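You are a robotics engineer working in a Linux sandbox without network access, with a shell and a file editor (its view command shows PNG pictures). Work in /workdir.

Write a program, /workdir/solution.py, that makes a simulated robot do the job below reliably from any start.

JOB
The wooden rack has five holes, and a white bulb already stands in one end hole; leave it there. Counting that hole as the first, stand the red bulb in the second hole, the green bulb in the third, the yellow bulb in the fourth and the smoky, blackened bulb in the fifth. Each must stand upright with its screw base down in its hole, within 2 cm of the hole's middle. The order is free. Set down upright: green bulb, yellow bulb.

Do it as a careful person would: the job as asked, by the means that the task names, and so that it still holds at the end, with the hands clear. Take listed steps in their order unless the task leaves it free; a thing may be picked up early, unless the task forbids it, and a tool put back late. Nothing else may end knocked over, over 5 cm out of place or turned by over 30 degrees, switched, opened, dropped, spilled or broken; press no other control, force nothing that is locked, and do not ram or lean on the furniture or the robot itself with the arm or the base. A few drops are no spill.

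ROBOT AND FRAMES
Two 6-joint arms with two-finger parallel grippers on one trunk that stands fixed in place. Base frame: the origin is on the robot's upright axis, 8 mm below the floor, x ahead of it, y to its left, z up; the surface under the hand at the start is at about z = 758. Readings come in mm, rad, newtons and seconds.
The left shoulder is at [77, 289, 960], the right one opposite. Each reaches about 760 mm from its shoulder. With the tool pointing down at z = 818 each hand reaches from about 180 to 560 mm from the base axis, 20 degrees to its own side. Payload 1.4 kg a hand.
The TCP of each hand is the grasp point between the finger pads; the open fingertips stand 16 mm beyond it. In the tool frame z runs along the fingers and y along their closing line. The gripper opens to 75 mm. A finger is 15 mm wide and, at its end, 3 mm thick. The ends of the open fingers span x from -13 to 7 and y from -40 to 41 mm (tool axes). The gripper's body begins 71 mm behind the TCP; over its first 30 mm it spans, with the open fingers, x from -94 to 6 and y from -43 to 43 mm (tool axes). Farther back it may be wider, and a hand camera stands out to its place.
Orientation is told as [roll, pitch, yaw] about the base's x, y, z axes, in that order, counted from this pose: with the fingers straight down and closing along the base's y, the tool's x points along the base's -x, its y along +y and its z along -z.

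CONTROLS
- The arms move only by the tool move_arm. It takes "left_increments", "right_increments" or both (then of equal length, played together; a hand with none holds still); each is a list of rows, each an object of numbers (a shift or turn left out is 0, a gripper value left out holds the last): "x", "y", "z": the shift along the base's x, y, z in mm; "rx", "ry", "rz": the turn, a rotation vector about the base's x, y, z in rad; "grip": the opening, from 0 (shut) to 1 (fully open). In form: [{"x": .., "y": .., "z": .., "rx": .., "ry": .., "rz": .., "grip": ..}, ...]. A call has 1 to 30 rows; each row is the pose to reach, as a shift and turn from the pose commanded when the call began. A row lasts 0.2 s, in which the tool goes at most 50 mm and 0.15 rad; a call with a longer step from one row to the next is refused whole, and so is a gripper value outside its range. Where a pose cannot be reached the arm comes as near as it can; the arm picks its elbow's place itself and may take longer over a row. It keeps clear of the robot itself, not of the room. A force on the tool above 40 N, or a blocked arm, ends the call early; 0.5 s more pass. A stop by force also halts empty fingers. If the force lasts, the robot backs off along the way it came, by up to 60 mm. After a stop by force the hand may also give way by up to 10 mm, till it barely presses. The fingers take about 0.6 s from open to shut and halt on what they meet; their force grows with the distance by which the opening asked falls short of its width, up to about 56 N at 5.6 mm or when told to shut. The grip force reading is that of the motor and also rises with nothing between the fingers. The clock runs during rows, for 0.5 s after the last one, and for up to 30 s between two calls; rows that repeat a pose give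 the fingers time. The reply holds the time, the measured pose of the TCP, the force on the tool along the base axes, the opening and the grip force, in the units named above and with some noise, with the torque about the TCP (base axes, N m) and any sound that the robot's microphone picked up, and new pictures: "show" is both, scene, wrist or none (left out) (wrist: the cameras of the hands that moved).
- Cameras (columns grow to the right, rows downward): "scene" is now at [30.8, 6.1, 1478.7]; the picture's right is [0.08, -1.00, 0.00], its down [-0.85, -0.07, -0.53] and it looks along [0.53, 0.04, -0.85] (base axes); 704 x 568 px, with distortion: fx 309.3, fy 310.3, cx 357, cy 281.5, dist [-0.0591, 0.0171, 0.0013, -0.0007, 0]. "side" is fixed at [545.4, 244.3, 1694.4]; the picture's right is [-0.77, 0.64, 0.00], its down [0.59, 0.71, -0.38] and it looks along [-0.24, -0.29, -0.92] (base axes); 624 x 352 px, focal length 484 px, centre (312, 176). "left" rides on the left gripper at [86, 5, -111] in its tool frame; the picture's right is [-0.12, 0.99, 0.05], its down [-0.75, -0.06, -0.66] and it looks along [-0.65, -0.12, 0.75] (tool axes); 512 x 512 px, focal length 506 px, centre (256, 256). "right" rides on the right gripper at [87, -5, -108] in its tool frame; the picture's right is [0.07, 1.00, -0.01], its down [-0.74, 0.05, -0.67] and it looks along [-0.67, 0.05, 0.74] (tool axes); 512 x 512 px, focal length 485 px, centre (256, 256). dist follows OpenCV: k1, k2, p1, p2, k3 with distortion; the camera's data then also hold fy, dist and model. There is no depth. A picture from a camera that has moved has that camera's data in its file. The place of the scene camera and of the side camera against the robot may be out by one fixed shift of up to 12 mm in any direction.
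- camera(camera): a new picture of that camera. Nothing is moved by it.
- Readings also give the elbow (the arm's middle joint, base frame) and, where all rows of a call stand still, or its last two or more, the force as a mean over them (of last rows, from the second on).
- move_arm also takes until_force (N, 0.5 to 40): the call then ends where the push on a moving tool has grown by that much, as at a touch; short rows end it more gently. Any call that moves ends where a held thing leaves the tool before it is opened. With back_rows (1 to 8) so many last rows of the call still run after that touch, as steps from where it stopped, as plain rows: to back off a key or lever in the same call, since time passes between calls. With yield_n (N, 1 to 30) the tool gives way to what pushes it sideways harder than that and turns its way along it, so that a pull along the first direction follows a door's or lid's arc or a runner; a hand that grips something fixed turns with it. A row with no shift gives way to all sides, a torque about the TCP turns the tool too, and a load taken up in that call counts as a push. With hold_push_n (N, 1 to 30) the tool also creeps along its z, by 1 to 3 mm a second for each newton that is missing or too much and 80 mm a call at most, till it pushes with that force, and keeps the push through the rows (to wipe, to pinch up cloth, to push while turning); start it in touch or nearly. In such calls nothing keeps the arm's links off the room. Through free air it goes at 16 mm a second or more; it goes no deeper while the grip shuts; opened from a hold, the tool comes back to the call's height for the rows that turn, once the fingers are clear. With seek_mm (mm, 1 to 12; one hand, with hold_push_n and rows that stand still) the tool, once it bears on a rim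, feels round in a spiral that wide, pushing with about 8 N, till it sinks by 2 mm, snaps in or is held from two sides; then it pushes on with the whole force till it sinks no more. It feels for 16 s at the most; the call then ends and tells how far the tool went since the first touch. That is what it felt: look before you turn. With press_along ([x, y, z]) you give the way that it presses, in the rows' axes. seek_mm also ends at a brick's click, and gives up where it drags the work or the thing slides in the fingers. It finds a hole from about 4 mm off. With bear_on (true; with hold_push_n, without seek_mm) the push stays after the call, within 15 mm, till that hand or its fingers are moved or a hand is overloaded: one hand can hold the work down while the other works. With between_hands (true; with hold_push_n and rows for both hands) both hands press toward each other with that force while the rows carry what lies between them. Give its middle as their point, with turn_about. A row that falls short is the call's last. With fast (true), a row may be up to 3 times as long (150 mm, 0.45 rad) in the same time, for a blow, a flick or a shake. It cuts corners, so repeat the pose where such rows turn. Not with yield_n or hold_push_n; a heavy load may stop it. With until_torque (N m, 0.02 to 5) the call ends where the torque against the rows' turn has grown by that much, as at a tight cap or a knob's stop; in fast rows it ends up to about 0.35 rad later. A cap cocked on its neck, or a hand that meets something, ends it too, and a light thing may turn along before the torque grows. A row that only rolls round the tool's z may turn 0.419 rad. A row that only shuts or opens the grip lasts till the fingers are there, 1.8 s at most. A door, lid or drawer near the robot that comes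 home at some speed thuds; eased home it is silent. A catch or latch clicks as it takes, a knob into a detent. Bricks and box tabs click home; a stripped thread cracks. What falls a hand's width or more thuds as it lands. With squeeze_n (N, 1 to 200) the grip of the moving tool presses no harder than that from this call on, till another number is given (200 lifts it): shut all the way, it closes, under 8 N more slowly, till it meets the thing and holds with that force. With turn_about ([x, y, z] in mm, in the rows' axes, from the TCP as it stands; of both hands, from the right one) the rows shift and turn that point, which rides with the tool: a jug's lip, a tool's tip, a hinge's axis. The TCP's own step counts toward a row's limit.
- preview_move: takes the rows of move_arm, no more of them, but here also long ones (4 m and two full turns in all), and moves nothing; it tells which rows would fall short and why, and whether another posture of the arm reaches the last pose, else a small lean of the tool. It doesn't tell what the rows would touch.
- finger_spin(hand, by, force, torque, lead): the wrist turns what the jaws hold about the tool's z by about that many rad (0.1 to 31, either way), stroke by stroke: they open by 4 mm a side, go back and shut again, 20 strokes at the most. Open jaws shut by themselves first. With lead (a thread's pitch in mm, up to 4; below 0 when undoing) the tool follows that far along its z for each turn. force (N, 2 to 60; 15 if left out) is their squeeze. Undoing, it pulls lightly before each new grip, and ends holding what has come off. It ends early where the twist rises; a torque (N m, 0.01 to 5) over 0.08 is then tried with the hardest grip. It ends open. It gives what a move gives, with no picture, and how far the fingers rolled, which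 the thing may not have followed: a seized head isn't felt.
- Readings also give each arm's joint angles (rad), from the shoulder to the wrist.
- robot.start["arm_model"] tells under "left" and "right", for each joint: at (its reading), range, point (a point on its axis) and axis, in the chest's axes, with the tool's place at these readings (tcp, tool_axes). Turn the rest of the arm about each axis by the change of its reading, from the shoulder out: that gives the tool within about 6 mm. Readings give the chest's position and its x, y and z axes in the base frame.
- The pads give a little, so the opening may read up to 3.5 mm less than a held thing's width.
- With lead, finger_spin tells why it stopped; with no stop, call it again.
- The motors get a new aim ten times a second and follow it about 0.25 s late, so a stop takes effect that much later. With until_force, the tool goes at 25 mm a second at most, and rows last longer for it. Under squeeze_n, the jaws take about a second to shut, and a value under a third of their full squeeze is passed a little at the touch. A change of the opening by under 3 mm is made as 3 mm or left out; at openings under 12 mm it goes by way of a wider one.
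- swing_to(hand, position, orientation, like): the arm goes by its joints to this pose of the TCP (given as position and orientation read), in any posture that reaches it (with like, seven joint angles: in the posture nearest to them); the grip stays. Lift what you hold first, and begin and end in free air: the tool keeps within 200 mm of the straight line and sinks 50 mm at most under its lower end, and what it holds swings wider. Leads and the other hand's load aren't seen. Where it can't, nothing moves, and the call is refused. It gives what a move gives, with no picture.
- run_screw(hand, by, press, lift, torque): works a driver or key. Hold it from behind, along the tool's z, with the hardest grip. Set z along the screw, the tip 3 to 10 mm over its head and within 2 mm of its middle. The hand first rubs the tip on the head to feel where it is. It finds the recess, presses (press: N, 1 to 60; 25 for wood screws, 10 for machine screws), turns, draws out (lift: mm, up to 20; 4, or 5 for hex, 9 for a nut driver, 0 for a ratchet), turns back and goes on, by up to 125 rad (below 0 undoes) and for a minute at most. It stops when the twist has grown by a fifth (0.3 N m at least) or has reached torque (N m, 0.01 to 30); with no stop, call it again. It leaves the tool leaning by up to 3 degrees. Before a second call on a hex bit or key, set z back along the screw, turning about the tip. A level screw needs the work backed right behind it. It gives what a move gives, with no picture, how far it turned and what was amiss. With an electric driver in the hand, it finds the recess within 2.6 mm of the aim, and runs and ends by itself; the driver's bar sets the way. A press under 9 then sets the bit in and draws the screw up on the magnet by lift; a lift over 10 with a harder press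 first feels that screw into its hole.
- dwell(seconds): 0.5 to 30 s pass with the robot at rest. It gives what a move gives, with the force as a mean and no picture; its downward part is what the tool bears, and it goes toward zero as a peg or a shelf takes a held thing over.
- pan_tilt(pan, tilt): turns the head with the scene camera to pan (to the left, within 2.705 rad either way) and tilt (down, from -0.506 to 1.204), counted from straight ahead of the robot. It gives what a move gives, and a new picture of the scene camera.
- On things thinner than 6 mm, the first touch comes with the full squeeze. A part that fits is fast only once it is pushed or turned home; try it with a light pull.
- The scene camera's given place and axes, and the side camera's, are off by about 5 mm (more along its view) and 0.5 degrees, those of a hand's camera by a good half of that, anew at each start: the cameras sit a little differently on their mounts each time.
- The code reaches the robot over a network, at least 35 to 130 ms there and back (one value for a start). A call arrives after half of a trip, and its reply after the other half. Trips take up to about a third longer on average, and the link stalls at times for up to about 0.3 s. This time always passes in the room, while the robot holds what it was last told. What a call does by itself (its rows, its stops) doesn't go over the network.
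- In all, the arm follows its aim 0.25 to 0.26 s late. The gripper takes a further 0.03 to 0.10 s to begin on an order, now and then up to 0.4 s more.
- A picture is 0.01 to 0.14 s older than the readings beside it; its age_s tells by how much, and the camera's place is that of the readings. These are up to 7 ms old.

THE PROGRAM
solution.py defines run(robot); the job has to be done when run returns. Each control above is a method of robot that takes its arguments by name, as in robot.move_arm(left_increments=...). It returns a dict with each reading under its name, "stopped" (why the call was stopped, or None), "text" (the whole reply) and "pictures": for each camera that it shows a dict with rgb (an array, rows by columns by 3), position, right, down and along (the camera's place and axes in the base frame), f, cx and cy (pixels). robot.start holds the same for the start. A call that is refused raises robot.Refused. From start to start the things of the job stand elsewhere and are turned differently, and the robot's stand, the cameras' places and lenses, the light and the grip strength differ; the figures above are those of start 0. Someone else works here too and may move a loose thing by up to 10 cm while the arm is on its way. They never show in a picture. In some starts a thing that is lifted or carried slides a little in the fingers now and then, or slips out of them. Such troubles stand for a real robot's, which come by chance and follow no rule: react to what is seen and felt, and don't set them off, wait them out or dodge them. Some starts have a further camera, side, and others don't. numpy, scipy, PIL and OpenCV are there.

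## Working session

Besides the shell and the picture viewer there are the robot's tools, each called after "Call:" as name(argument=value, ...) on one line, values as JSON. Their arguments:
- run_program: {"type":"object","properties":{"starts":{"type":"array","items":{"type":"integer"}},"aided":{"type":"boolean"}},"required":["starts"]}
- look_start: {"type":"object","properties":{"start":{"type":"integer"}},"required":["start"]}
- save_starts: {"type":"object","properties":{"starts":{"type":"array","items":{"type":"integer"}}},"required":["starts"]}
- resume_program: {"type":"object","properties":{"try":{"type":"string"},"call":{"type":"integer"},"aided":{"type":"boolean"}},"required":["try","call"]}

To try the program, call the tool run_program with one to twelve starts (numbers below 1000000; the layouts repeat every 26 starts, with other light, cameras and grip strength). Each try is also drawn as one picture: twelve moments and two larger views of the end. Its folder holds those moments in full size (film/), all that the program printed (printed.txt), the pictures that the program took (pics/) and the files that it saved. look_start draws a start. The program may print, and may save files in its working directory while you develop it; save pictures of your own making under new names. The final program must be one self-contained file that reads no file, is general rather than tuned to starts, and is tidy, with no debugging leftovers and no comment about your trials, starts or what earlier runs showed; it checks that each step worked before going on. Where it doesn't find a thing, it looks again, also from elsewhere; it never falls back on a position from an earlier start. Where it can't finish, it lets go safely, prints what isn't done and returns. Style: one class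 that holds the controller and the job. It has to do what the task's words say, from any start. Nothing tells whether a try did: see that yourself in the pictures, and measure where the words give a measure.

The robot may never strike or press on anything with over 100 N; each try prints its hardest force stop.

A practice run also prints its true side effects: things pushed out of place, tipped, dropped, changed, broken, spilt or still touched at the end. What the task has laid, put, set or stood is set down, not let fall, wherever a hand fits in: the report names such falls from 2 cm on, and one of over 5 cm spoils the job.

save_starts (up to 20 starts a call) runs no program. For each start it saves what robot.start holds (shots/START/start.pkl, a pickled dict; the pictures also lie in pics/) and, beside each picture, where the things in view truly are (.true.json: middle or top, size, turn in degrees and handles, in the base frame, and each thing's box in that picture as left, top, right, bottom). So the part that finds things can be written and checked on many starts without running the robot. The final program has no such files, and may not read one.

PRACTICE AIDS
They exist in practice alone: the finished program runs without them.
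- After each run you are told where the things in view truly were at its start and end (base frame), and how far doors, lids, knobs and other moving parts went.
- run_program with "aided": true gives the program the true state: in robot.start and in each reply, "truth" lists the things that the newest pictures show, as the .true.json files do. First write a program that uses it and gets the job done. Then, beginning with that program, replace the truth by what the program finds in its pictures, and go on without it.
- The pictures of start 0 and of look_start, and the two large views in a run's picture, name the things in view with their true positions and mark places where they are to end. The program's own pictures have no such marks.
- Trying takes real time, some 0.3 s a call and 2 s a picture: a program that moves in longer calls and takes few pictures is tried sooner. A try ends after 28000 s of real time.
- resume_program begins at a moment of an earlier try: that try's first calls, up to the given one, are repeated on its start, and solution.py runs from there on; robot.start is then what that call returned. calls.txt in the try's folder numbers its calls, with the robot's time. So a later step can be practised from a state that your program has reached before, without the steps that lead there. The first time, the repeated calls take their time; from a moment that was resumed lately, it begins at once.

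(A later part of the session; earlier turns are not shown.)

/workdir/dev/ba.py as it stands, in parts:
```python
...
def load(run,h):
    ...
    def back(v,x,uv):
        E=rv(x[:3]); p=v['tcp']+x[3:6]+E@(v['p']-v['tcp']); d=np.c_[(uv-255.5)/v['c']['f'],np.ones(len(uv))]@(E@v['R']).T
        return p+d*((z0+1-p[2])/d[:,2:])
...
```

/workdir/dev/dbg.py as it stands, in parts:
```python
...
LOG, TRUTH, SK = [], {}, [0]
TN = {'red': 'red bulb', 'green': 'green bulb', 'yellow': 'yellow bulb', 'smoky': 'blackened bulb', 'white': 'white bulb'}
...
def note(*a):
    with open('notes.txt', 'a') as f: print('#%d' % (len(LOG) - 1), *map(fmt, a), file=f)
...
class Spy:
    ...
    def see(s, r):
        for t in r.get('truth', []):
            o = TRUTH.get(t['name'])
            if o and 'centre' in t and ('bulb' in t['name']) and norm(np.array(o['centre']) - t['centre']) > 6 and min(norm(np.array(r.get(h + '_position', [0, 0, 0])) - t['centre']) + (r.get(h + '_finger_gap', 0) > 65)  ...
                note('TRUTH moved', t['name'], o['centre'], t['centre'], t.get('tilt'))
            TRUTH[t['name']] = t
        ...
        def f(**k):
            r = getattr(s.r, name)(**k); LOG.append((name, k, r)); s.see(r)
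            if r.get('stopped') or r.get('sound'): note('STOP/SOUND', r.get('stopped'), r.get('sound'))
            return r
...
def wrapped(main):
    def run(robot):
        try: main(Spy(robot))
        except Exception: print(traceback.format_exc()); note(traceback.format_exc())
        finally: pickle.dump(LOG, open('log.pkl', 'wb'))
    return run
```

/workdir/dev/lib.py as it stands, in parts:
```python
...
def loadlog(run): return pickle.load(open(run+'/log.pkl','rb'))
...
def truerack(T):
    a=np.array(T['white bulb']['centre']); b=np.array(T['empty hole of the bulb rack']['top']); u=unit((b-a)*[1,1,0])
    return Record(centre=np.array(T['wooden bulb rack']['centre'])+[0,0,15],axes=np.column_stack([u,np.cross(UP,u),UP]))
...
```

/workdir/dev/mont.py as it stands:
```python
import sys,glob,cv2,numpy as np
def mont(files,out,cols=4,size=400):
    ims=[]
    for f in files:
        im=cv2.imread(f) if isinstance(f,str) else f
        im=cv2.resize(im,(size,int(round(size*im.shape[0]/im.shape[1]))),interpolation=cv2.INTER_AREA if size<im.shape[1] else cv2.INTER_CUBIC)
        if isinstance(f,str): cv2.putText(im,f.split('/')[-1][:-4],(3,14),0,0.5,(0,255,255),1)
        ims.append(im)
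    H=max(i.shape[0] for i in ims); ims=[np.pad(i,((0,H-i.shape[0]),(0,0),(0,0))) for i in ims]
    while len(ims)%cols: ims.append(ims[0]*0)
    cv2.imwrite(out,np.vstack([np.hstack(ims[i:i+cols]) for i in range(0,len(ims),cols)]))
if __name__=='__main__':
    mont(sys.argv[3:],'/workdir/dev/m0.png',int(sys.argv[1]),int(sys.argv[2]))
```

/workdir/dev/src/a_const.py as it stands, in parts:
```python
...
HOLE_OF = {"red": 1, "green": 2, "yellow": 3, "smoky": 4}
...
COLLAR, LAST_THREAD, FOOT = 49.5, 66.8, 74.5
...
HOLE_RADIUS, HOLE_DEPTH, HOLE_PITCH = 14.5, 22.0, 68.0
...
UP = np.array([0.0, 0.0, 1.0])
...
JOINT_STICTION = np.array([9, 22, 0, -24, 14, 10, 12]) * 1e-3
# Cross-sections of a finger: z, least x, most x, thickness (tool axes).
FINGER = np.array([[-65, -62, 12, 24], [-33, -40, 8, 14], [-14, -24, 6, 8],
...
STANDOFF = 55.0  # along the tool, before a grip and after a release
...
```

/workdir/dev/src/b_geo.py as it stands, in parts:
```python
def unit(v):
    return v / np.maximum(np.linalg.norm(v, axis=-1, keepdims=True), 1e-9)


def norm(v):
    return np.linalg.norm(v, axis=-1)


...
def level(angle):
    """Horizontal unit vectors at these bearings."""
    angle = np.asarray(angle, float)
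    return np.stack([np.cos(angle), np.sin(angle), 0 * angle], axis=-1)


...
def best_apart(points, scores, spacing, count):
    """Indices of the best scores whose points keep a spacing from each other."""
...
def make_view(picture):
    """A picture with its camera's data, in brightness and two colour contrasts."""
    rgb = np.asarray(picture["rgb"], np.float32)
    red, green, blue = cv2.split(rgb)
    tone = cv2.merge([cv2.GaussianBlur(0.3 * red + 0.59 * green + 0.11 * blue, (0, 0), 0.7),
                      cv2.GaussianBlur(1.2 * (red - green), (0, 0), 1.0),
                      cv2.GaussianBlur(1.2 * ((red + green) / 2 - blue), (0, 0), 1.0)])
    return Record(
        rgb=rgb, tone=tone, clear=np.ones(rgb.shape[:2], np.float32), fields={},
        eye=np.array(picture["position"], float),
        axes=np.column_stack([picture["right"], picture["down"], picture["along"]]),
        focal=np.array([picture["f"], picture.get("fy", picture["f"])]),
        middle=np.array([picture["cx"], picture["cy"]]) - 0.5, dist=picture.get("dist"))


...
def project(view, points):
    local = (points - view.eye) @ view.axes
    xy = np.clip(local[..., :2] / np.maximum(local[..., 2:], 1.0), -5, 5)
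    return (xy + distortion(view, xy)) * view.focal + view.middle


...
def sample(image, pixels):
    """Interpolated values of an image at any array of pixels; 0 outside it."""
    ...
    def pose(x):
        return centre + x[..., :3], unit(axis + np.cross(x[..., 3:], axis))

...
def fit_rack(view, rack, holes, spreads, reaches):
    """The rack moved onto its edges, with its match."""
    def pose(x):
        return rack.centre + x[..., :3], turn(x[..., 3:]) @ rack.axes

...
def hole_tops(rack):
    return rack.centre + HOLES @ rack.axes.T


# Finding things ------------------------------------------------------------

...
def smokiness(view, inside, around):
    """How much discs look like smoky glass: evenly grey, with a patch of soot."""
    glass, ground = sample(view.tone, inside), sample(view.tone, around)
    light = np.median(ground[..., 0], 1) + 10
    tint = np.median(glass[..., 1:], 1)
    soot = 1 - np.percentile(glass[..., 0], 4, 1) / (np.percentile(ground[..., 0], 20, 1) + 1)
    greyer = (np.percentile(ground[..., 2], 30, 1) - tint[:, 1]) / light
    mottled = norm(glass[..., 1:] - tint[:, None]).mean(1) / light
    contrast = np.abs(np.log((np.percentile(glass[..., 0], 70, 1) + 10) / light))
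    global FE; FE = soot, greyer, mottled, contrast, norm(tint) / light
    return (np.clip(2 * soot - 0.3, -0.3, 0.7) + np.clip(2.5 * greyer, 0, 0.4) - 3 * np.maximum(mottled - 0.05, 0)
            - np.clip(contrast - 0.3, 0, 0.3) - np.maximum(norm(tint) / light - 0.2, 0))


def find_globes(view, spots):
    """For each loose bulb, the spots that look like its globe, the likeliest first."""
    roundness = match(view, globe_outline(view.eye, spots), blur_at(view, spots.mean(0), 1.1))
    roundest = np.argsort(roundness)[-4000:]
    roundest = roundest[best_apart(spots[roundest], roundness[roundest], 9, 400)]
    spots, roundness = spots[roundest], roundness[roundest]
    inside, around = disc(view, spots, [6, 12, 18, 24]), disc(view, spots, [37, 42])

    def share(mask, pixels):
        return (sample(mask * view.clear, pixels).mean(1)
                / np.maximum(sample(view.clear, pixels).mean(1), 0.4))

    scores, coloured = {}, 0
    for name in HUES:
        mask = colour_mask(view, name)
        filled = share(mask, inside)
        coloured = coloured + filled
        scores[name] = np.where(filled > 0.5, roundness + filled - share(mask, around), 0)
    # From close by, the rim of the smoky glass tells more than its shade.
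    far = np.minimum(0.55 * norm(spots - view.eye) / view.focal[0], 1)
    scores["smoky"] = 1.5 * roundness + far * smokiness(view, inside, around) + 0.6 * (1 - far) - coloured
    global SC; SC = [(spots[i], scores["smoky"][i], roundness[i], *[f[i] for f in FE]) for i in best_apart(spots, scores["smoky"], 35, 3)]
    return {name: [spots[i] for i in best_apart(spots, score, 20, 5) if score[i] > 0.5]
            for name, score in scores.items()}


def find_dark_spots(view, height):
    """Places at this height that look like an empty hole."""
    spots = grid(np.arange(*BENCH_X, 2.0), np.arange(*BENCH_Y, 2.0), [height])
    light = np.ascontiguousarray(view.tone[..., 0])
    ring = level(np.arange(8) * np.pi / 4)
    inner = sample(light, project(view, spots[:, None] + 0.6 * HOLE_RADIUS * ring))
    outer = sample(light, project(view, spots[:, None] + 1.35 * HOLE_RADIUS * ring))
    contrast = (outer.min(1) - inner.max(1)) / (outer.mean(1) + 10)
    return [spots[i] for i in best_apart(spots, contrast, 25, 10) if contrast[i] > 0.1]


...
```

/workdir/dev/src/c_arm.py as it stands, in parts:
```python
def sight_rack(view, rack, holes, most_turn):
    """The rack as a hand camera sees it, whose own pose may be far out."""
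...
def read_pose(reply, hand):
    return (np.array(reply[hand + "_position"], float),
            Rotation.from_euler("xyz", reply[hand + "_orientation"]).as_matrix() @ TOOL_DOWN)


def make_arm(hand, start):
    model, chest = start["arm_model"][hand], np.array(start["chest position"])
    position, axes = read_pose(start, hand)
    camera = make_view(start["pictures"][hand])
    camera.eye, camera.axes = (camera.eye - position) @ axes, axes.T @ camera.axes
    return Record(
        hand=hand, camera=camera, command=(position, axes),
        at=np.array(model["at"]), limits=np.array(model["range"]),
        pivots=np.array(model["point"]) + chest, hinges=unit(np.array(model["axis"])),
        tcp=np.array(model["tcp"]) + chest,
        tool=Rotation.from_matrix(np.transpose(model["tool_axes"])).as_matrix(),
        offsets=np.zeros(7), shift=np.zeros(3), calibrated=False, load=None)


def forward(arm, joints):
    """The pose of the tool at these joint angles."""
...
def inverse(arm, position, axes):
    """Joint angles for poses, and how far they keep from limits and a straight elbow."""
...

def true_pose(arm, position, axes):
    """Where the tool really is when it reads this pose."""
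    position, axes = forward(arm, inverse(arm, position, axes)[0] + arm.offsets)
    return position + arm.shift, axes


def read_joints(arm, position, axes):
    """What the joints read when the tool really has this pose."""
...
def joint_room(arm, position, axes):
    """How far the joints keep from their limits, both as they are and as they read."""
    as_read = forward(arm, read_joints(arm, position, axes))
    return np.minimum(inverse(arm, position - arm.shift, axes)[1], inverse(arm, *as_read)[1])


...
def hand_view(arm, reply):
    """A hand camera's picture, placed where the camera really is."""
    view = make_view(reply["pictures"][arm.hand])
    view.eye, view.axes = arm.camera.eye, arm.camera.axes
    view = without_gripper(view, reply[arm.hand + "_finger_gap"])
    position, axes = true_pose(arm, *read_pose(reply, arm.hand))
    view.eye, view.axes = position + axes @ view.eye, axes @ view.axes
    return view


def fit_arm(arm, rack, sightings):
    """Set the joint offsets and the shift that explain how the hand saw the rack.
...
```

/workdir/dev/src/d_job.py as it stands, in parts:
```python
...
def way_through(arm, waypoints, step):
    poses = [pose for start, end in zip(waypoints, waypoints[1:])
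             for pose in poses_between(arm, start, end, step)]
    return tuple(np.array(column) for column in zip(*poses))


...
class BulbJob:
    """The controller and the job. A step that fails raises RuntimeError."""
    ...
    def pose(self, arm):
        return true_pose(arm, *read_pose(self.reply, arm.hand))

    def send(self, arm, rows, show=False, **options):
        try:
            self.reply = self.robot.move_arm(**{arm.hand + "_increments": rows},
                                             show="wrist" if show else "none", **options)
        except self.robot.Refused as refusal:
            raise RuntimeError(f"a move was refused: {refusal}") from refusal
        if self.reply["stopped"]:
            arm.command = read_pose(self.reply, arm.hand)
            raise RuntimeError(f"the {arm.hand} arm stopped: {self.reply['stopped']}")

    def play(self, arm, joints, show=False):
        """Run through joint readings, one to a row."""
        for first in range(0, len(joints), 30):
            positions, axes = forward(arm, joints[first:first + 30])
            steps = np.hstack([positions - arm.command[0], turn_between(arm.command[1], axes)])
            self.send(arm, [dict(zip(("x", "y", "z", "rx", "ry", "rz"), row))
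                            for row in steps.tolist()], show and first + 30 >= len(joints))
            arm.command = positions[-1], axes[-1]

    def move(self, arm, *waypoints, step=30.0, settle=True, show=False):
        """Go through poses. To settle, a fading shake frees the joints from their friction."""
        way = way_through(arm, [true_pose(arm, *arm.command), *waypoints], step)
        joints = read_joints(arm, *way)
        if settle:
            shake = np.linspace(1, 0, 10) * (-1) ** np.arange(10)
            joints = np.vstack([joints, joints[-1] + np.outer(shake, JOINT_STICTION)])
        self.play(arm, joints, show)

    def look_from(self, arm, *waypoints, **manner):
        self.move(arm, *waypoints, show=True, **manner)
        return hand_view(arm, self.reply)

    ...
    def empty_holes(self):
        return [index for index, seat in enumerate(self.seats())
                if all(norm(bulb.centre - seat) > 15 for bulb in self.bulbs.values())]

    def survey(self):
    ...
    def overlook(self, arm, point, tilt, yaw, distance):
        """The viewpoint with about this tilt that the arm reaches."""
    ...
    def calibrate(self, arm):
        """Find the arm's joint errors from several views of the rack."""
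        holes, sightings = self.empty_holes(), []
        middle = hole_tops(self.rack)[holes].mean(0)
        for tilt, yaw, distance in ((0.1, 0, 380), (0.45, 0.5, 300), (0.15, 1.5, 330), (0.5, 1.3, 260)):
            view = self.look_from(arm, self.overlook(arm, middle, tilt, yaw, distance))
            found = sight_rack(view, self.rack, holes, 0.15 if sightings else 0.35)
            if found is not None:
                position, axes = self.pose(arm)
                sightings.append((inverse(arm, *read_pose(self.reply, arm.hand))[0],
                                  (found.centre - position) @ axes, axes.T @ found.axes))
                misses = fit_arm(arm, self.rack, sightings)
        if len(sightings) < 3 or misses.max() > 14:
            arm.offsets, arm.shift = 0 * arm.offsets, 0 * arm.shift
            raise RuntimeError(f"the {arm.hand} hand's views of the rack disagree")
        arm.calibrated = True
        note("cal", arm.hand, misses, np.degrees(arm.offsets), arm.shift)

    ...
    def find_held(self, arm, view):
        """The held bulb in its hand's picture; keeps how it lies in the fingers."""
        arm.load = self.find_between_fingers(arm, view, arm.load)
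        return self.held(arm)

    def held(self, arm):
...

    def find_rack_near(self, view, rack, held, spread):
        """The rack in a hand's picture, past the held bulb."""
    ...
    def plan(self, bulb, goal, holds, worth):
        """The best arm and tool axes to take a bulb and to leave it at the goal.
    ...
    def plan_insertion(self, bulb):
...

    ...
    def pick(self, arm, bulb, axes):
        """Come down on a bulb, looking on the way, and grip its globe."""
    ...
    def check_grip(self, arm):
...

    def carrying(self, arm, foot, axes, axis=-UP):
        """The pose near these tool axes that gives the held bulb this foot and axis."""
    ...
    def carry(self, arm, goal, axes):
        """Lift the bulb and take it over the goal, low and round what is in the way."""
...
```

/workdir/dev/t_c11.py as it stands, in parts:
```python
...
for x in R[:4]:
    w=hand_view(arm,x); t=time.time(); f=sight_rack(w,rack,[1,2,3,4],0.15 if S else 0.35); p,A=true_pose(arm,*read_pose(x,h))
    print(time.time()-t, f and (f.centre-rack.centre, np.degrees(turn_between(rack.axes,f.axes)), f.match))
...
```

View /workdir/dev/m0.png

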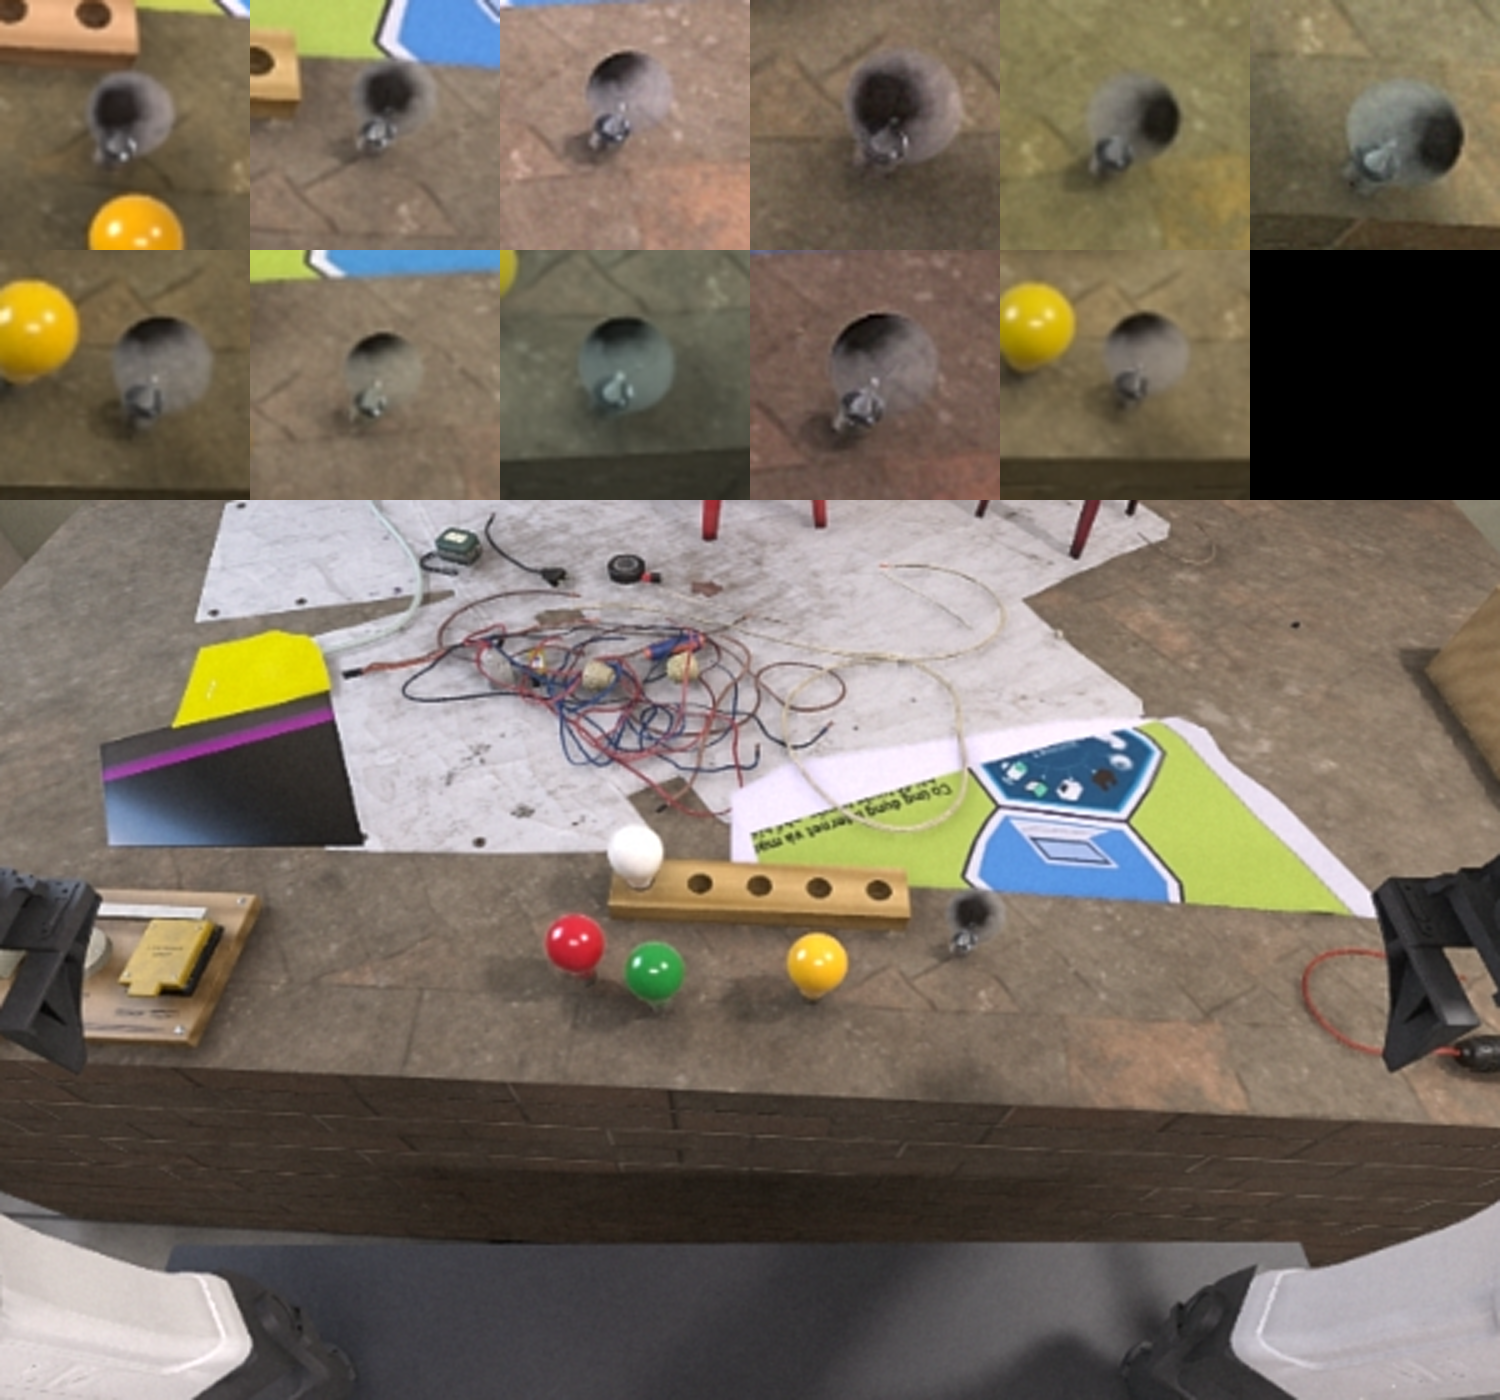

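```bash
cd /workdir && python dev/t_c11.py runs/010_start11
```

```text
0.19685983657836914 None
0.12890625 None
0.22249245643615723 (array([56.4, 18.5, 24.9]), array([  1.8, -11. ,  -1.5]), np.float64(0.9019419244109763))
[1.5] [-0.3  1.1 -0.   1.2  8.3 -2.3 -1.5] [11.7 -3.8  5.9]
0.1969010829925537 (array([-26. ,  -0.5,   6.3]), array([-0.2,  1.4, -0.4]), np.float64(0.8928904552504163))
[8.6 9.6] [-0.9  0.4  0.  -4.4 14.3 -2.1 -2.5] [ 23.1   1.4 -25.7]
```

View /workdir/dev/m0.png

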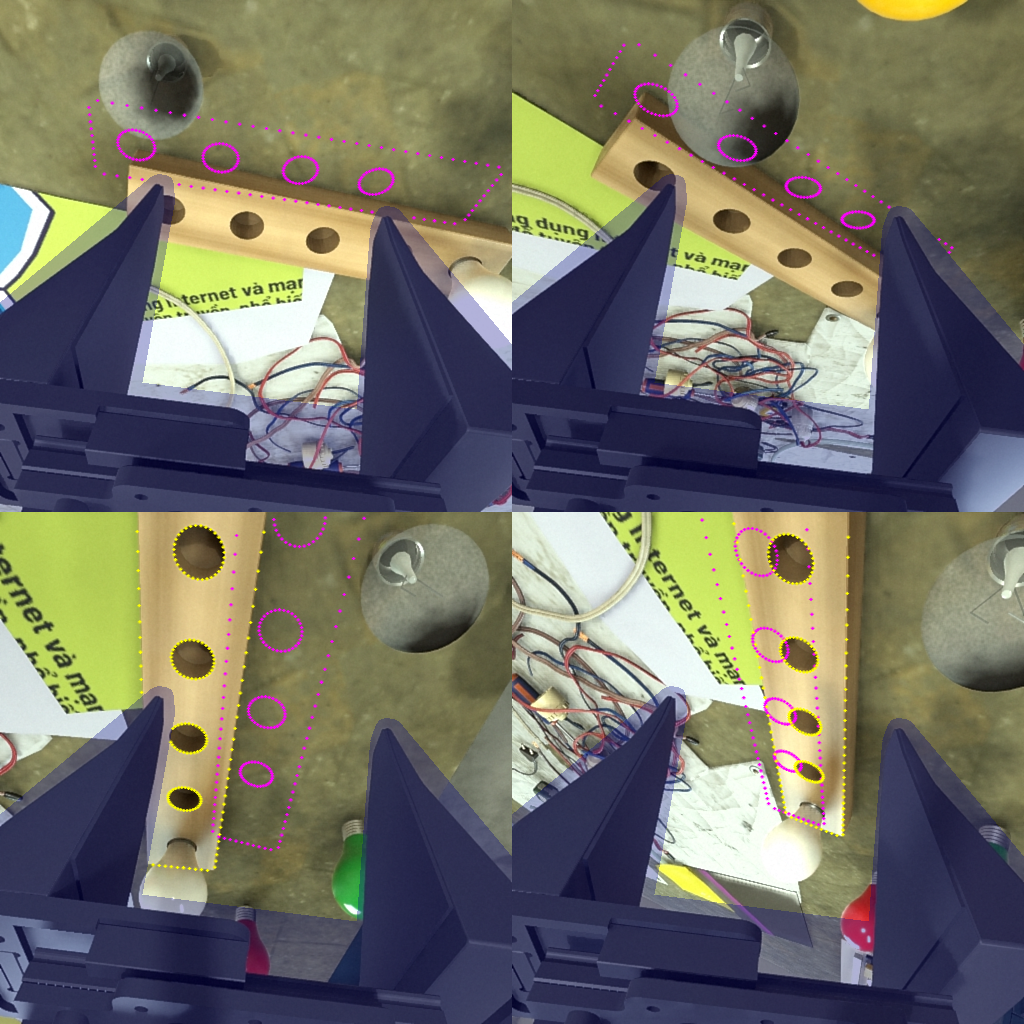

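```bash
cd /workdir && cat > dev/t_c11b.py <<'EOF'
from lib import *
log=loadlog(sys.argv[1])
r=[x[2] for x in log if x[0]=='pan_tilt'][0]; T={t['name']:t for t in r['truth']}; rack=truerack(T); print(rack.centre)
h='right'; arm=make_arm(h,log[0][2]); R=[x[2] for x in log[1:] if h in x[2].get('pictures',{})]
holes=[1,2,3,4]
for x in R[:2]:
    view=hand_view(arm,x); sp=find_dark_spots(view,rack.centre[2]); print(np.c_[np.array(sp),project(view,np.array(sp))])
    tops=hole_tops(rack)-view.eye
    for spots, indices in itertools.product(itertools.permutations(sp,2), itertools.combinations(holes, 2)):
        seen, known = unit(np.array(spots) - view.eye), tops[list(indices)]
        rotation = Rotation.align_vectors(seen, unit(known))[0]
        ratio = norm(unit(known[0]) - unit(known[1])) / norm(seen[0] - seen[1])
        if rotation.magnitude() > .35 or not 0.8 < ratio < 1.25: continue
        offset = rack.centre - view.eye + (ratio - 1) * known.mean(0)
        guess = Record(centre=view.eye + rotation.apply(offset), axes=rotation.as_matrix() @ rack.axes)
        found = fit_rack(view, guess, holes, [8, 8, 8, 0.04, 0.04, 0.04], (10, 6, 4, 3))
        print(indices, project(view,np.array(spots)).ravel(), '%.2f %.2f %.2f'%(rotation.magnitude(), ratio, found.match))
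EOF
python dev/t_c11b.py runs/010_start11
```

```text
[535. -53. 786.]
[[608.  -92.  786.  245.5 225.5]]Traceback (most recent call last):
  File "/workdir/dev/t_c11b.py", line 7, in <module>
    view=hand_view(arm,x); sp=find_dark_spots(view,rack.centre[2]); print(np.c_[np.array(sp),project(view,np.array(sp))])
                                                                                             ~~~~~~~^^^^^^^^^^^^^^^^^^^
  File "/workdir/dev/src/b_geo.py", line 78, in project
    local = (points - view.eye) @ view.axes
             ~~~~~~~^~~~~~~~~~
ValueError: operands could not be broadcast together with shapes (0,) (3,) 
```

```bash
cd /workdir && for s in 0 2 6; do echo start $s; grep -E "plan|carry" runs/010_start$s/notes.txt; grep RES runs/010_start$s/notes.txt | sed -e 's/|.*\] \([0-9]*\) \[/ tilt \1 [/' | cut -c1-120; done; grep -n -i -E "time|clock" runs/010_start0/calls.txt | tail -2; tail -3 runs/010_start0/calls.txt | cut -c1-200
```

```text
start 0
#3 plan red 3.15 left ([ 10.8 -16.2  53.9] [330.  307.5] (1.00 1.00 0.76))
#7 plan red 3.06 left ([ 10.5 -20.9  52.3] [322.5 300. ] (1.00 0.91 0.76))
#12 carry 17.84 [ 0.2  0.  85. ]
#18 RES IN  [0. 0.] land [ 0.3 -0.3] end [ -1.7   1.1 -10.3]  tilt 3 [504. -15. 773.]
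#24 RES IN  [-0. -0.] land [ 0.4 -0.3] end [ -2.1   0.5 -11.1]  tilt 4 [504. -15. 773.]
#31 RES IN  [-0.  0.] land [-0.7  0.7] end [-1.1  1.6 -8.2]  tilt 3 [504. -15. 773.]
#38 RES IN  [-0.  0.] land [ 1.1 -1. ] end [ -1.7   1.5 -13.4]  tilt 4 [504. -15. 773.]
#45 RES IN  [-1.9 -1.8] land [-1.4 -1.6] end [-1.8 -0.8 -6.4]  tilt 2 [504. -15. 773.]
#51 RES IN  [-1.7  1.1] land [-1.6  1.1] end [-2.   1.6 -5.8]  tilt 3 [504. -15. 773.]
#58 RES IN  [ 1.  -2.5] land [-0.1 -0.9] end [-1.9  0.9 -9.2]  tilt 4 [504. -15. 773.]
#65 RES IN  [ 0.2 -1.9] land [ 0.3 -1.7] end [-2.5  0.3 -9.3]  tilt 3 [504. -15. 773.]
#72 RES IN  [-1.7  0.4] land [-1.7 -0.5] end [-1.6  0.9 -6.7]  tilt 3 [504. -15. 773.]
#79 RES out [2.1 1.9] land [2.  1.9] end [3.6 1.8 0.7]  tilt 2 [504. -15. 773.]
#86 RES out [-2.1  1.5] land [-1.4  1.8] end [-1.9  1.7 -0.5]  tilt 3 [504. -15. 773.]
#93 RES out [ 1.7 -0.3] land [1.9 0.2] end [ 3.3 -0.8  0.9]  tilt 2 [504. -15. 773.]
#100 RES out [ 0.6 -1.9] land [ 2.1 -1.6] end [ 2.7 -2.3  0.5]  tilt 2 [504. -15. 773.]
#105 RES IN  [2.1 1.3] land [2. 1.] end [ -1.    1.8 -12.1]  tilt 4 [504. -15. 773.]
#112 RES IN  [-0.2  0.1] land [0.  0.1] end [-0.5  0.8 -5. ]  tilt 3 [504. -15. 773.]
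#119 RES IN  [-0.7  1. ] land [-1.4  0.4] end [-1.1  2.6 -9.3]  tilt 3 [504. -15. 773.]
#126 RES out [1.9 2.4] land [2.4 2.9] end [4.  1.7 0.6]  tilt 2 [504. -15. 773.]
#133 RES out [-0.3  1.6] land [0.5 1.7] end [ 0.9  2.2 -0.3]  tilt 3 [504. -15. 773.]
#140 RES IN  [1.  1.5] land [0.8 1.7] end [-1.   1.9 -9.8]  tilt 4 [504. -15. 773.]
#147 RES IN  [-0.9  0. ] land [0.8 0.1] end [-1.7  1.5 -8.7]  tilt 3 [504. -15. 773.]
start 2
#3 plan smoky 3.54 right ([29.5 -0.  49.1] [337.5 352.5] (1.00 1.00 1.00))
#7 plan smoky 3.54 right ([29.5 -0.  49.1] [337.5 352.5] (1.00 1.00 1.00))
#12 carry 23.56 [0.8 0.  0. ]
#19 RES IN  [-0. -0.] land [-0.1  0.4] end [-1.6 -0.7 -8.7]  tilt 5 [512.  49. 764.]
#26 RES IN  [-0.  0.] land [-0.6  0.7] end [-1.7 -0.7 -8.6]  tilt 5 [512.  49. 764.]
#31 RES IN  [ 0. -0.] land [ 0.5 -0.1] end [-2.  -0.7 -8.4]  tilt 5 [512.  49. 764.]
#36 RES out [0. 0.] land [0.3 0.2] end [-1.4  1.4 -2.8]  tilt 8 [511.  49. 764.]
#43 RES out [-1.   0.6] land [-0.9  1.1] end [-1.2  1.  -0.9]  tilt 5 [511.  49. 764.]
#50 RES IN  [-0.3 -0.6] land [-0.6  0. ] end [-1.4 -1.  -9.5]  tilt 5 [511.  49. 764.]
#55 RES IN  [-1.4  0.3] land [-1.5  0.5] end [-1.7  0.8 -8.9]  tilt 5 [511.  49. 764.]
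#60 RES out [-1.1  0.2] land [-1.2  0.6] end [-1.5 -0.1 -1.5]  tilt 5 [511.  49. 764.]
#67 RES IN  [-2.2  0. ] land [-1.9  0.4] end [ -1.7   0.2 -11.4]  tilt 5 [511.  49. 764.]
#73 RES IN  [-0.  -1.8] land [ 0.1 -1.6] end [-1.2 -2.4 -8.9]  tilt 5 [511.  49. 764.]
#78 RES out [-2.2  1.1] land [-1.8  1.3] end [-1.3  0.9 -0.9]  tilt 5 [511.  49. 764.]
#83 RES out [1.9 1.6] land [2.2 1.3] end [2.6 2.1 0.7]  tilt 4 [511.  49. 764.]
#89 RES IN  [-0.  -0.5] land [ 0.1 -0.2] end [-0.9 -0.9 -9.9]  tilt 5 [510.  49. 764.]
#95 RES IN  [1.  0.4] land [1.  0.4] end [-0.9 -0.4 -6.9]  tilt 5 [510.  49. 764.]
#102 RES IN  [-0.3 -0.3] land [0.4 0.1] end [ -1.5  -0.5 -10.9]  tilt 5 [510.  49. 764.]
#109 RES IN  [ 0.4 -2.5] land [ 0.8 -1.4] end [-0.7 -2.1 -7.3]  tilt 5 [510.  49. 764.]
#115 RES out [0.4 2.4] land [-0.   2.4] end [0.6 2.7 0.3]  tilt 5 [510.  49. 764.]
#122 RES out [-2.1  1.7] land [-4.1  2.2] end [-2.6  2.9  0.1]  tilt 5 [510.  49. 764.]
#128 RES out [-1.4 -0.6] land [-1.5 -0.4] end [-0.9 -1.3 -0.7]  tilt 5 [510.  49. 764.]
#133 RES out [-1.6  2.1] land [-1.8  2.5] end [-0.3  2.6  0.2]  tilt 5 [510.  49. 764.]
start 6
#2 plan red 2.80 left ([ 27.9 -18.6  46.5] [315. 300.] (1.00 0.75 0.80))
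#6 plan red 3.04 left ([ 24.1 -19.3  48.3] [315. 300.] (1.00 0.84 0.86))
#11 carry 19.14 [ 0.8 30.  40. ]
#18 RES out [0. 0.] land [0.8 0.1] end [ 2.3 -0.7 -1.6]  tilt 4 [592. -51. 757.]
#25 RES IN  [0. 0.] land [ 0.3 -0. ] end [-0.9  0.4 -8.3]  tilt 4 [593. -51. 758.]
#32 RES IN  [0. 0.] land [ 0.8 -0.6] end [ -1.4   0.9 -10.8]  tilt 5 [593. -51. 758.]
#39 RES out [ 0. -0.] land [0.2 0.4] end [-0.4  0.2 -3.3]  tilt 4 [594. -50. 758.]
#45 RES IN  [-0.9  1.4] land [-0.7  1.3] end [-0.8  1.5 -3.9]  tilt 4 [593. -50. 758.]
#52 RES out [1.5 1.4] land [1.2 2.5] end [ 2.9  2.3 -3.1]  tilt 4 [594. -50. 758.]
#59 RES IN  [-2.5  1.9] land [-2.8  1.9] end [-2.   0.1 -4.5]  tilt 4 [594. -50. 758.]
#66 RES out [1.5 0.5] land [1.7 0.6] end [ 4.1 -0.1 -3.1]  tilt 4 [595. -50. 758.]
#72 RES out [2.5 0.9] land [2.4 1.4] end [ 5.2 -0.8 -2.8]  tilt 4 [595. -51. 757.]
#78 RES IN  [-0.   2.1] land [-0.1  2.1] end [-0.4  2.2 -3.9]  tilt 4 [595. -51. 758.]
#83 RES IN  [ 2.  -1.6] land [ 1.6 -1.8] end [ -0.5  -0.  -14.9]  tilt 5 [595. -51. 758.]
#88 RES out [1.3 0.8] land [1.3 1.1] end [ 2.2  0.4 -3.2]  tilt 4 [595. -51. 758.]
#94 RES IN  [-0.7  1. ] land [-0.7  1. ] end [ 0.1  0.5 -3.7]  tilt 4 [595. -51. 758.]
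#100 RES out [ 2.1 -0.4] land [ 1.8 -0.7] end [ 2.5 -1.3 -2.9]  tilt 3 [595. -51. 758.]
#107 RES IN  [-1.3  1.1] land [-1.6 -0.1] end [-1.9  0.1 -8.8]  tilt 4 [595. -51. 758.]
#114 RES IN  [ 0.1 -1.1] land [ 0.3 -0.6] end [ 0.1 -1.  -7. ]  tilt 5 [595. -51. 758.]
#121 RES IN  [-1.1 -0.3] land [-1.4 -1.5] end [ -2.1  -0.4 -13.5]  tilt 5 [595. -51. 758.]
#128 RES out [-2.5 -2.2] land [-2.4 -2.6] end [-2.4 -3.3 -3.2]  tilt 4 [595. -50. 757.]
#135 RES out [0.8 2.5] land [0.7 4. ] end [ 2.   3.3 -2.8]  tilt 3 [595. -50. 758.]
#142 RES out [-2.3 -0.7] land [-2.2 -0.8] end [-1.3 -1.  -2.9]  tilt 4 [595. -50. 758.]
147 406.9 s move_arm
148 408.3 s move_arm
149 411.1 s move_arm
```

```bash
cd /workdir && python - <<'EOF'
import re
def sub(f,a,b,c=1):
    s=open(f).read(); assert s.count(a)>=1,(f,a); open(f,'w').write(s.replace(a,b,c))
G='dev/src/b_geo.py'; A='dev/src/c_arm.py'; D='dev/src/d_job.py'; C='dev/src/a_const.py'
sub(G,'''    inner = sample(light, project(view, spots[:, None] + 0.6 * HOLE_RADIUS * ring))
    outer = sample(light, project(view, spots[:, None] + 1.35 * HOLE_RADIUS * ring))
    contrast = (outer.min(1) - inner.max(1)) / (outer.mean(1) + 10)
''','''    inner, *outers = (sample(light, project(view, spots[:, None] + size * HOLE_RADIUS * ring))
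                      for size in (0.6, 1.35, 1.7))
    contrast = np.max([(outer.min(1) - inner.max(1)) / (outer.mean(1) + 10) * weight
                       for outer, weight in zip(outers, (1, 0.6))], 0)
''')
sub(G,'''    global FE; FE = soot, greyer, mottled, contrast, norm(tint) / light
''','')
sub(G,'''    global SC; SC = [(spots[i], scores["smoky"][i], roundness[i], *[f[i] for f in FE]) for i in best_apart(spots, scores["smoky"], 35, 3)]
''','')
sub(A,'''    return Record(
        hand=hand, camera=camera, command=(position, axes),''','''    arm = Record(
        hand=hand, camera=camera, command=(position, axes),''')
sub(A,'''        offsets=np.zeros(7), shift=np.zeros(3), calibrated=False, load=None)
''','''        offsets=np.zeros(7), shift=np.zeros(3), sag=np.zeros(7), calibrated=False, load=None)
    arm.aim = inverse(arm, position, axes)[0]
    return arm
''')
sub(A,'''def true_pose(arm, position, axes):
    """Where the tool really is when it reads this pose."""
    position, axes = forward(arm, inverse(arm, position, axes)[0] + arm.offsets)
    return position + arm.shift, axes


def read_joints(arm, position, axes):''','''def read_joints(arm, reply):
    return inverse(arm, *read_pose(reply, arm.hand))[0]


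def true_pose(arm, joints):
    """Where the tool really is when the joints read these angles."""
    position, axes = forward(arm, joints + arm.offsets)
    return position + arm.shift, axes


def joints_for(arm, position, axes):''')
sub(A,'forward(arm, read_joints(arm, position, axes))','forward(arm, joints_for(arm, position, axes))')
sub(A,'true_pose(arm, *read_pose(reply, arm.hand))','true_pose(arm, read_joints(arm, reply))')
sub(D,'return true_pose(arm, *read_pose(self.reply, arm.hand))','return true_pose(arm, read_joints(arm, self.reply))')
sub(D,'''            arm.command = read_pose(self.reply, arm.hand)
''','''            arm.command, arm.aim = read_pose(self.reply, arm.hand), read_joints(arm, self.reply)
''')
sub(D,'''            positions, axes = forward(arm, joints[first:first + 30])
''','''            positions, axes = forward(arm, joints[first:first + 30] + arm.sag)
''')
sub(D,'''            arm.command = positions[-1], axes[-1]

    def move(self, arm, *waypoints, step=30.0, settle=True, show=False):
        """Go through poses. To settle, a fading shake frees the joints from their friction."""
        way = way_through(arm, [true_pose(arm, *arm.command), *waypoints], step)
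        joints = read_joints(arm, *way)
        if settle:
            shake = np.linspace(1, 0, 10) * (-1) ** np.arange(10)
            joints = np.vstack([joints, joints[-1] + np.outer(shake, JOINT_STICTION)])
        self.play(arm, joints, show)
''','''            arm.command, arm.aim = (positions[-1], axes[-1]), joints[first:first + 30][-1]

    def move(self, arm, *waypoints, step=30.0, settle=True, show=False):
        """Go through poses.

        To settle, a fading shake frees the joints from their friction. What then
        remains is sag, which later moves make up for.
        """
        joints = joints_for(arm, *way_through(arm, [true_pose(arm, arm.aim), *waypoints], step))
        if settle:
            joints = np.vstack([joints, joints[-1] + np.outer(SHAKE, JOINT_STICTION)])
        self.play(arm, joints, show)
        if settle:
            arm.sag = np.clip(arm.sag + 0.5 * (arm.aim - read_joints(arm, self.reply)), -0.03, 0.03)
''')
sub(D,'''        for tilt, yaw, distance in ((0.1, 0, 380), (0.45, 0.5, 300), (0.15, 1.5, 330), (0.5, 1.3, 260)):
            view = self.look_from(arm, self.overlook(arm, middle, tilt, yaw, distance))
            found = sight_rack(view, self.rack, holes, 0.15 if sightings else 0.35)
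            if found is not None:
                position, axes = self.pose(arm)
                sightings.append((inverse(arm, *read_pose(self.reply, arm.hand))[0],
                                  (found.centre - position) @ axes, axes.T @ found.axes))
                misses = fit_arm(arm, self.rack, sightings)
        if len(sightings) < 3 or misses.max() > 14:
''','''        for tilt, yaw, distance in 2 * CALIBRATION_VIEWS:
            view = self.look_from(arm, self.overlook(arm, middle, tilt, yaw, distance))
            found = sight_rack(view, rack, holes, 0.15 if sightings else 0.35)
            if found is not None:
                position, axes = self.pose(arm)
                sightings.append((read_joints(arm, self.reply),
                                  (found.centre - position) @ axes, axes.T @ found.axes))
                misses = fit_arm(arm, rack, sightings)
            if len(sightings) == len(CALIBRATION_VIEWS):
                break
        self.survey()
        if len(sightings) < 3 or misses.max() > 16 or rack_moved(rack, self.rack):
''')
sub(D,'holes, sightings = self.empty_holes(), []\n        middle = hole_tops(self.rack)','rack, holes, sightings = self.rack, self.empty_holes(), []\n        middle = hole_tops(rack)')
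sub(G,'''# Finding things -''','''def rack_moved(before, after):
    return norm(hole_tops(after) - hole_tops(before)).max() > 6


# Finding things -''')
sub(C,'''# Cross-sections''','''SHOULDER = np.eye(7)[1]
SHAKE = np.linspace(1, 0, 10) * (-1) ** np.arange(10)
# Cross-sections''')
open(C,'a').write('''
# Tilt, yaw and distance from which a hand looks at the rack.
CALIBRATION_VIEWS = [(0.1, 0, 380), (0.45, 0.5, 300), (0.15, 1.5, 330), (0.5, 1.3, 260)]


''')
open(D,'a').write('''

    def foot(self, arm):
        bulb = self.held(arm)
        return bulb.centre + FOOT * bulb.axis

    def touch_down(self, arm, target, axes):
        """Land the held bulb's foot on a point.

        Only the shoulder makes the last move. Friction holds the other joints,
        so the foot follows a known arc, and the arm settles anew until that arc hits.
        """
        landed = joints_for(arm, *self.carrying(arm, target, axes))
        position, frame = true_pose(arm, landed + 0.01 * SHOULDER)
        arc = (position + frame @ (arm.load.centre + FOOT * arm.load.axis) - target) / 0.01
        for height in (10, 7, 7, 7, 7, 7):
            self.move(arm, true_pose(arm, landed + height / arc[2] * SHOULDER), step=6)
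            self.check_grip(arm)
            offset = self.foot(arm) - target
            note("hover", offset, offset - arc * offset[2] / arc[2], arm.sag * 1e3)
            if offset[2] > 2.5 and norm(offset - arc * offset[2] / arc[2]) < 0.8:
                break
        dip = JOINT_STICTION @ SHOULDER + np.linspace(-0.007, (height + 8) / -arc[2], 8)
        self.play(arm, arm.aim + np.outer(dip, SHOULDER))

    def sink(self, arm, place, axes):
        """Press the bulb gently down at a place for as long as it gives; tells how deep it is."""
        depth = place[2] - self.foot(arm)[2]
        for _ in range(5):
            note("depth", self.foot(arm) - place, TRUTH and TRUTH[TN[arm.load.name]]["tilt"])
            joints = joints_for(arm, *self.carrying(arm, place - (depth + 8) * UP, axes))
            joints = joints + JOINT_STICTION * SHOULDER
            self.play(arm, np.linspace(arm.aim, joints, len(SHAKE))
                      + np.outer(0.6 * SHAKE, JOINT_STICTION))
            self.check_grip(arm)
            before, depth = depth, place[2] - self.foot(arm)[2]
            if depth < before + 2.5:
                break
        note("depth", self.foot(arm) - place, TRUTH and TRUTH[TN[arm.load.name]]["tilt"])
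        return depth

    def release(self, arm):
        """Take the strain off the arm, open the fingers and draw them back."""
        self.play(arm, np.linspace(arm.aim, read_joints(arm, self.reply), 3), show=True)
        note("before release", TRUTH and [TRUTH[TN[arm.load.name]][k] for k in ("centre", "tilt")])
        self.send(arm, [{"grip": 1.0}])
        position, axes = self.pose(arm)
        self.move(arm, (position - STANDOFF * axes[:, 2], axes), step=8, settle=False, show=True)
        note("after release", TRUTH and [TRUTH[TN[arm.load.name]][k] for k in ("centre", "tilt")], (self.pose(arm)[0] - position) @ axes)
        arm.load = None

    def insert(self, arm, axes, view):
        """Put the held bulb into its hole; where it lands on the rim, lift it and aim anew."""
        rack, name = self.rack, arm.load.name
        for attempt in range(14):
            rack = self.find_rack_near(view, rack, self.find_held(arm, view), 20)
            hole = hole_tops(rack)[HOLE_OF[name]]
            aim = hole + 0.8 * np.sqrt(max(attempt - 1, 0)) * level(2.4 * attempt)
            self.touch_down(arm, aim, axes)
            note("PECK", name, attempt, self.foot(arm) - hole)
            if self.foot(arm)[2] < hole[2] and self.sink(arm, aim, axes) > HOLE_DEPTH - 7:
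                return
            raised = np.r_[self.foot(arm)[:2], hole[2] + 15]
            view = self.look_from(arm, self.carrying(arm, raised, axes),
                                  self.carrying(arm, hole + 22 * UP, axes), step=6)
            self.check_grip(arm)
        raise RuntimeError(f"the {name} bulb does not go into its hole")
''')
sub('dev/dbg.py',"('bulb' in t['name']) and","('bulb' in t['name']) and")
EOF
cat > dev/x4.py <<'EOF'
def main(robot):
    J = BulbJob(robot); J.survey()
    for arm in J.arms: J.calibrate(arm)
    for name in ('red', 'green', 'yellow', 'smoky'):
        bulb = J.bulbs[name]; plan = J.plan_insertion(bulb); arm = plan.arm
        J.pick(arm, bulb, plan.take)
        view = J.carry(arm, plan.goal.centre, plan.leave)
        J.insert(arm, plan.leave, view); J.release(arm); J.survey()
run = wrapped(main)
EOF
cat > dev/mk.sh <<'EOF'
#!/bin/bash
cd /workdir; (for f in dev/src/*.py dev/dbg.py dev/$1.py; do cat $f; echo; done) > solution.py; python -c "import ast;ast.parse(open('solution.py').read())"
EOF
chmod +x dev/mk.sh; dev/mk.sh x4; sed -i 's/true_pose(arm,\*read_pose(x,h))/true_pose(arm,read_joints(arm,x))/' dev/t_c11.py; python dev/t_c11.py runs/010_start11
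```

```text
0.32863879203796387 (array([45.2, 26.4, 36.6]), array([  2.9, -10.4,  -1.6]), np.float64(0.8888305137770162))
[2.] [-0.6  1.5  0.   1.1  7.6 -2.  -1.8] [19.5 -5.1  6. ]
0.246657133102417 (array([-13.7,  -2.9,   4.1]), array([-0.3, -0.5, -0.5]), np.float64(0.8793768129057646))
[4.1 5.2] [-0.3  0.9 -0.  -1.7 11.3 -2.2 -1.7] [ 31.4  -5.  -10.4]
0.2640671730041504 (array([17.3, -1.8, -2.8]), array([-0.1, -1.7,  0.1]), np.float64(0.8966719175327398))
[ 3.4  8.7 11.1] [-0.5  1.2 -0.  -4.3 14.1 -2.3 -1.8] [ 28.7  -2.6 -17.4]
0.2718675136566162 (array([-6.5,  0.9,  3.8]), array([-0.5,  1.6, -0.3]), np.float64(0.8942239411611789))
[ 2.2  6.2 12.5  6.7] [-0.8  0.5  0.  -5.1 15.2 -2.3 -2.3] [ 30.   -0.6 -26.6]
```

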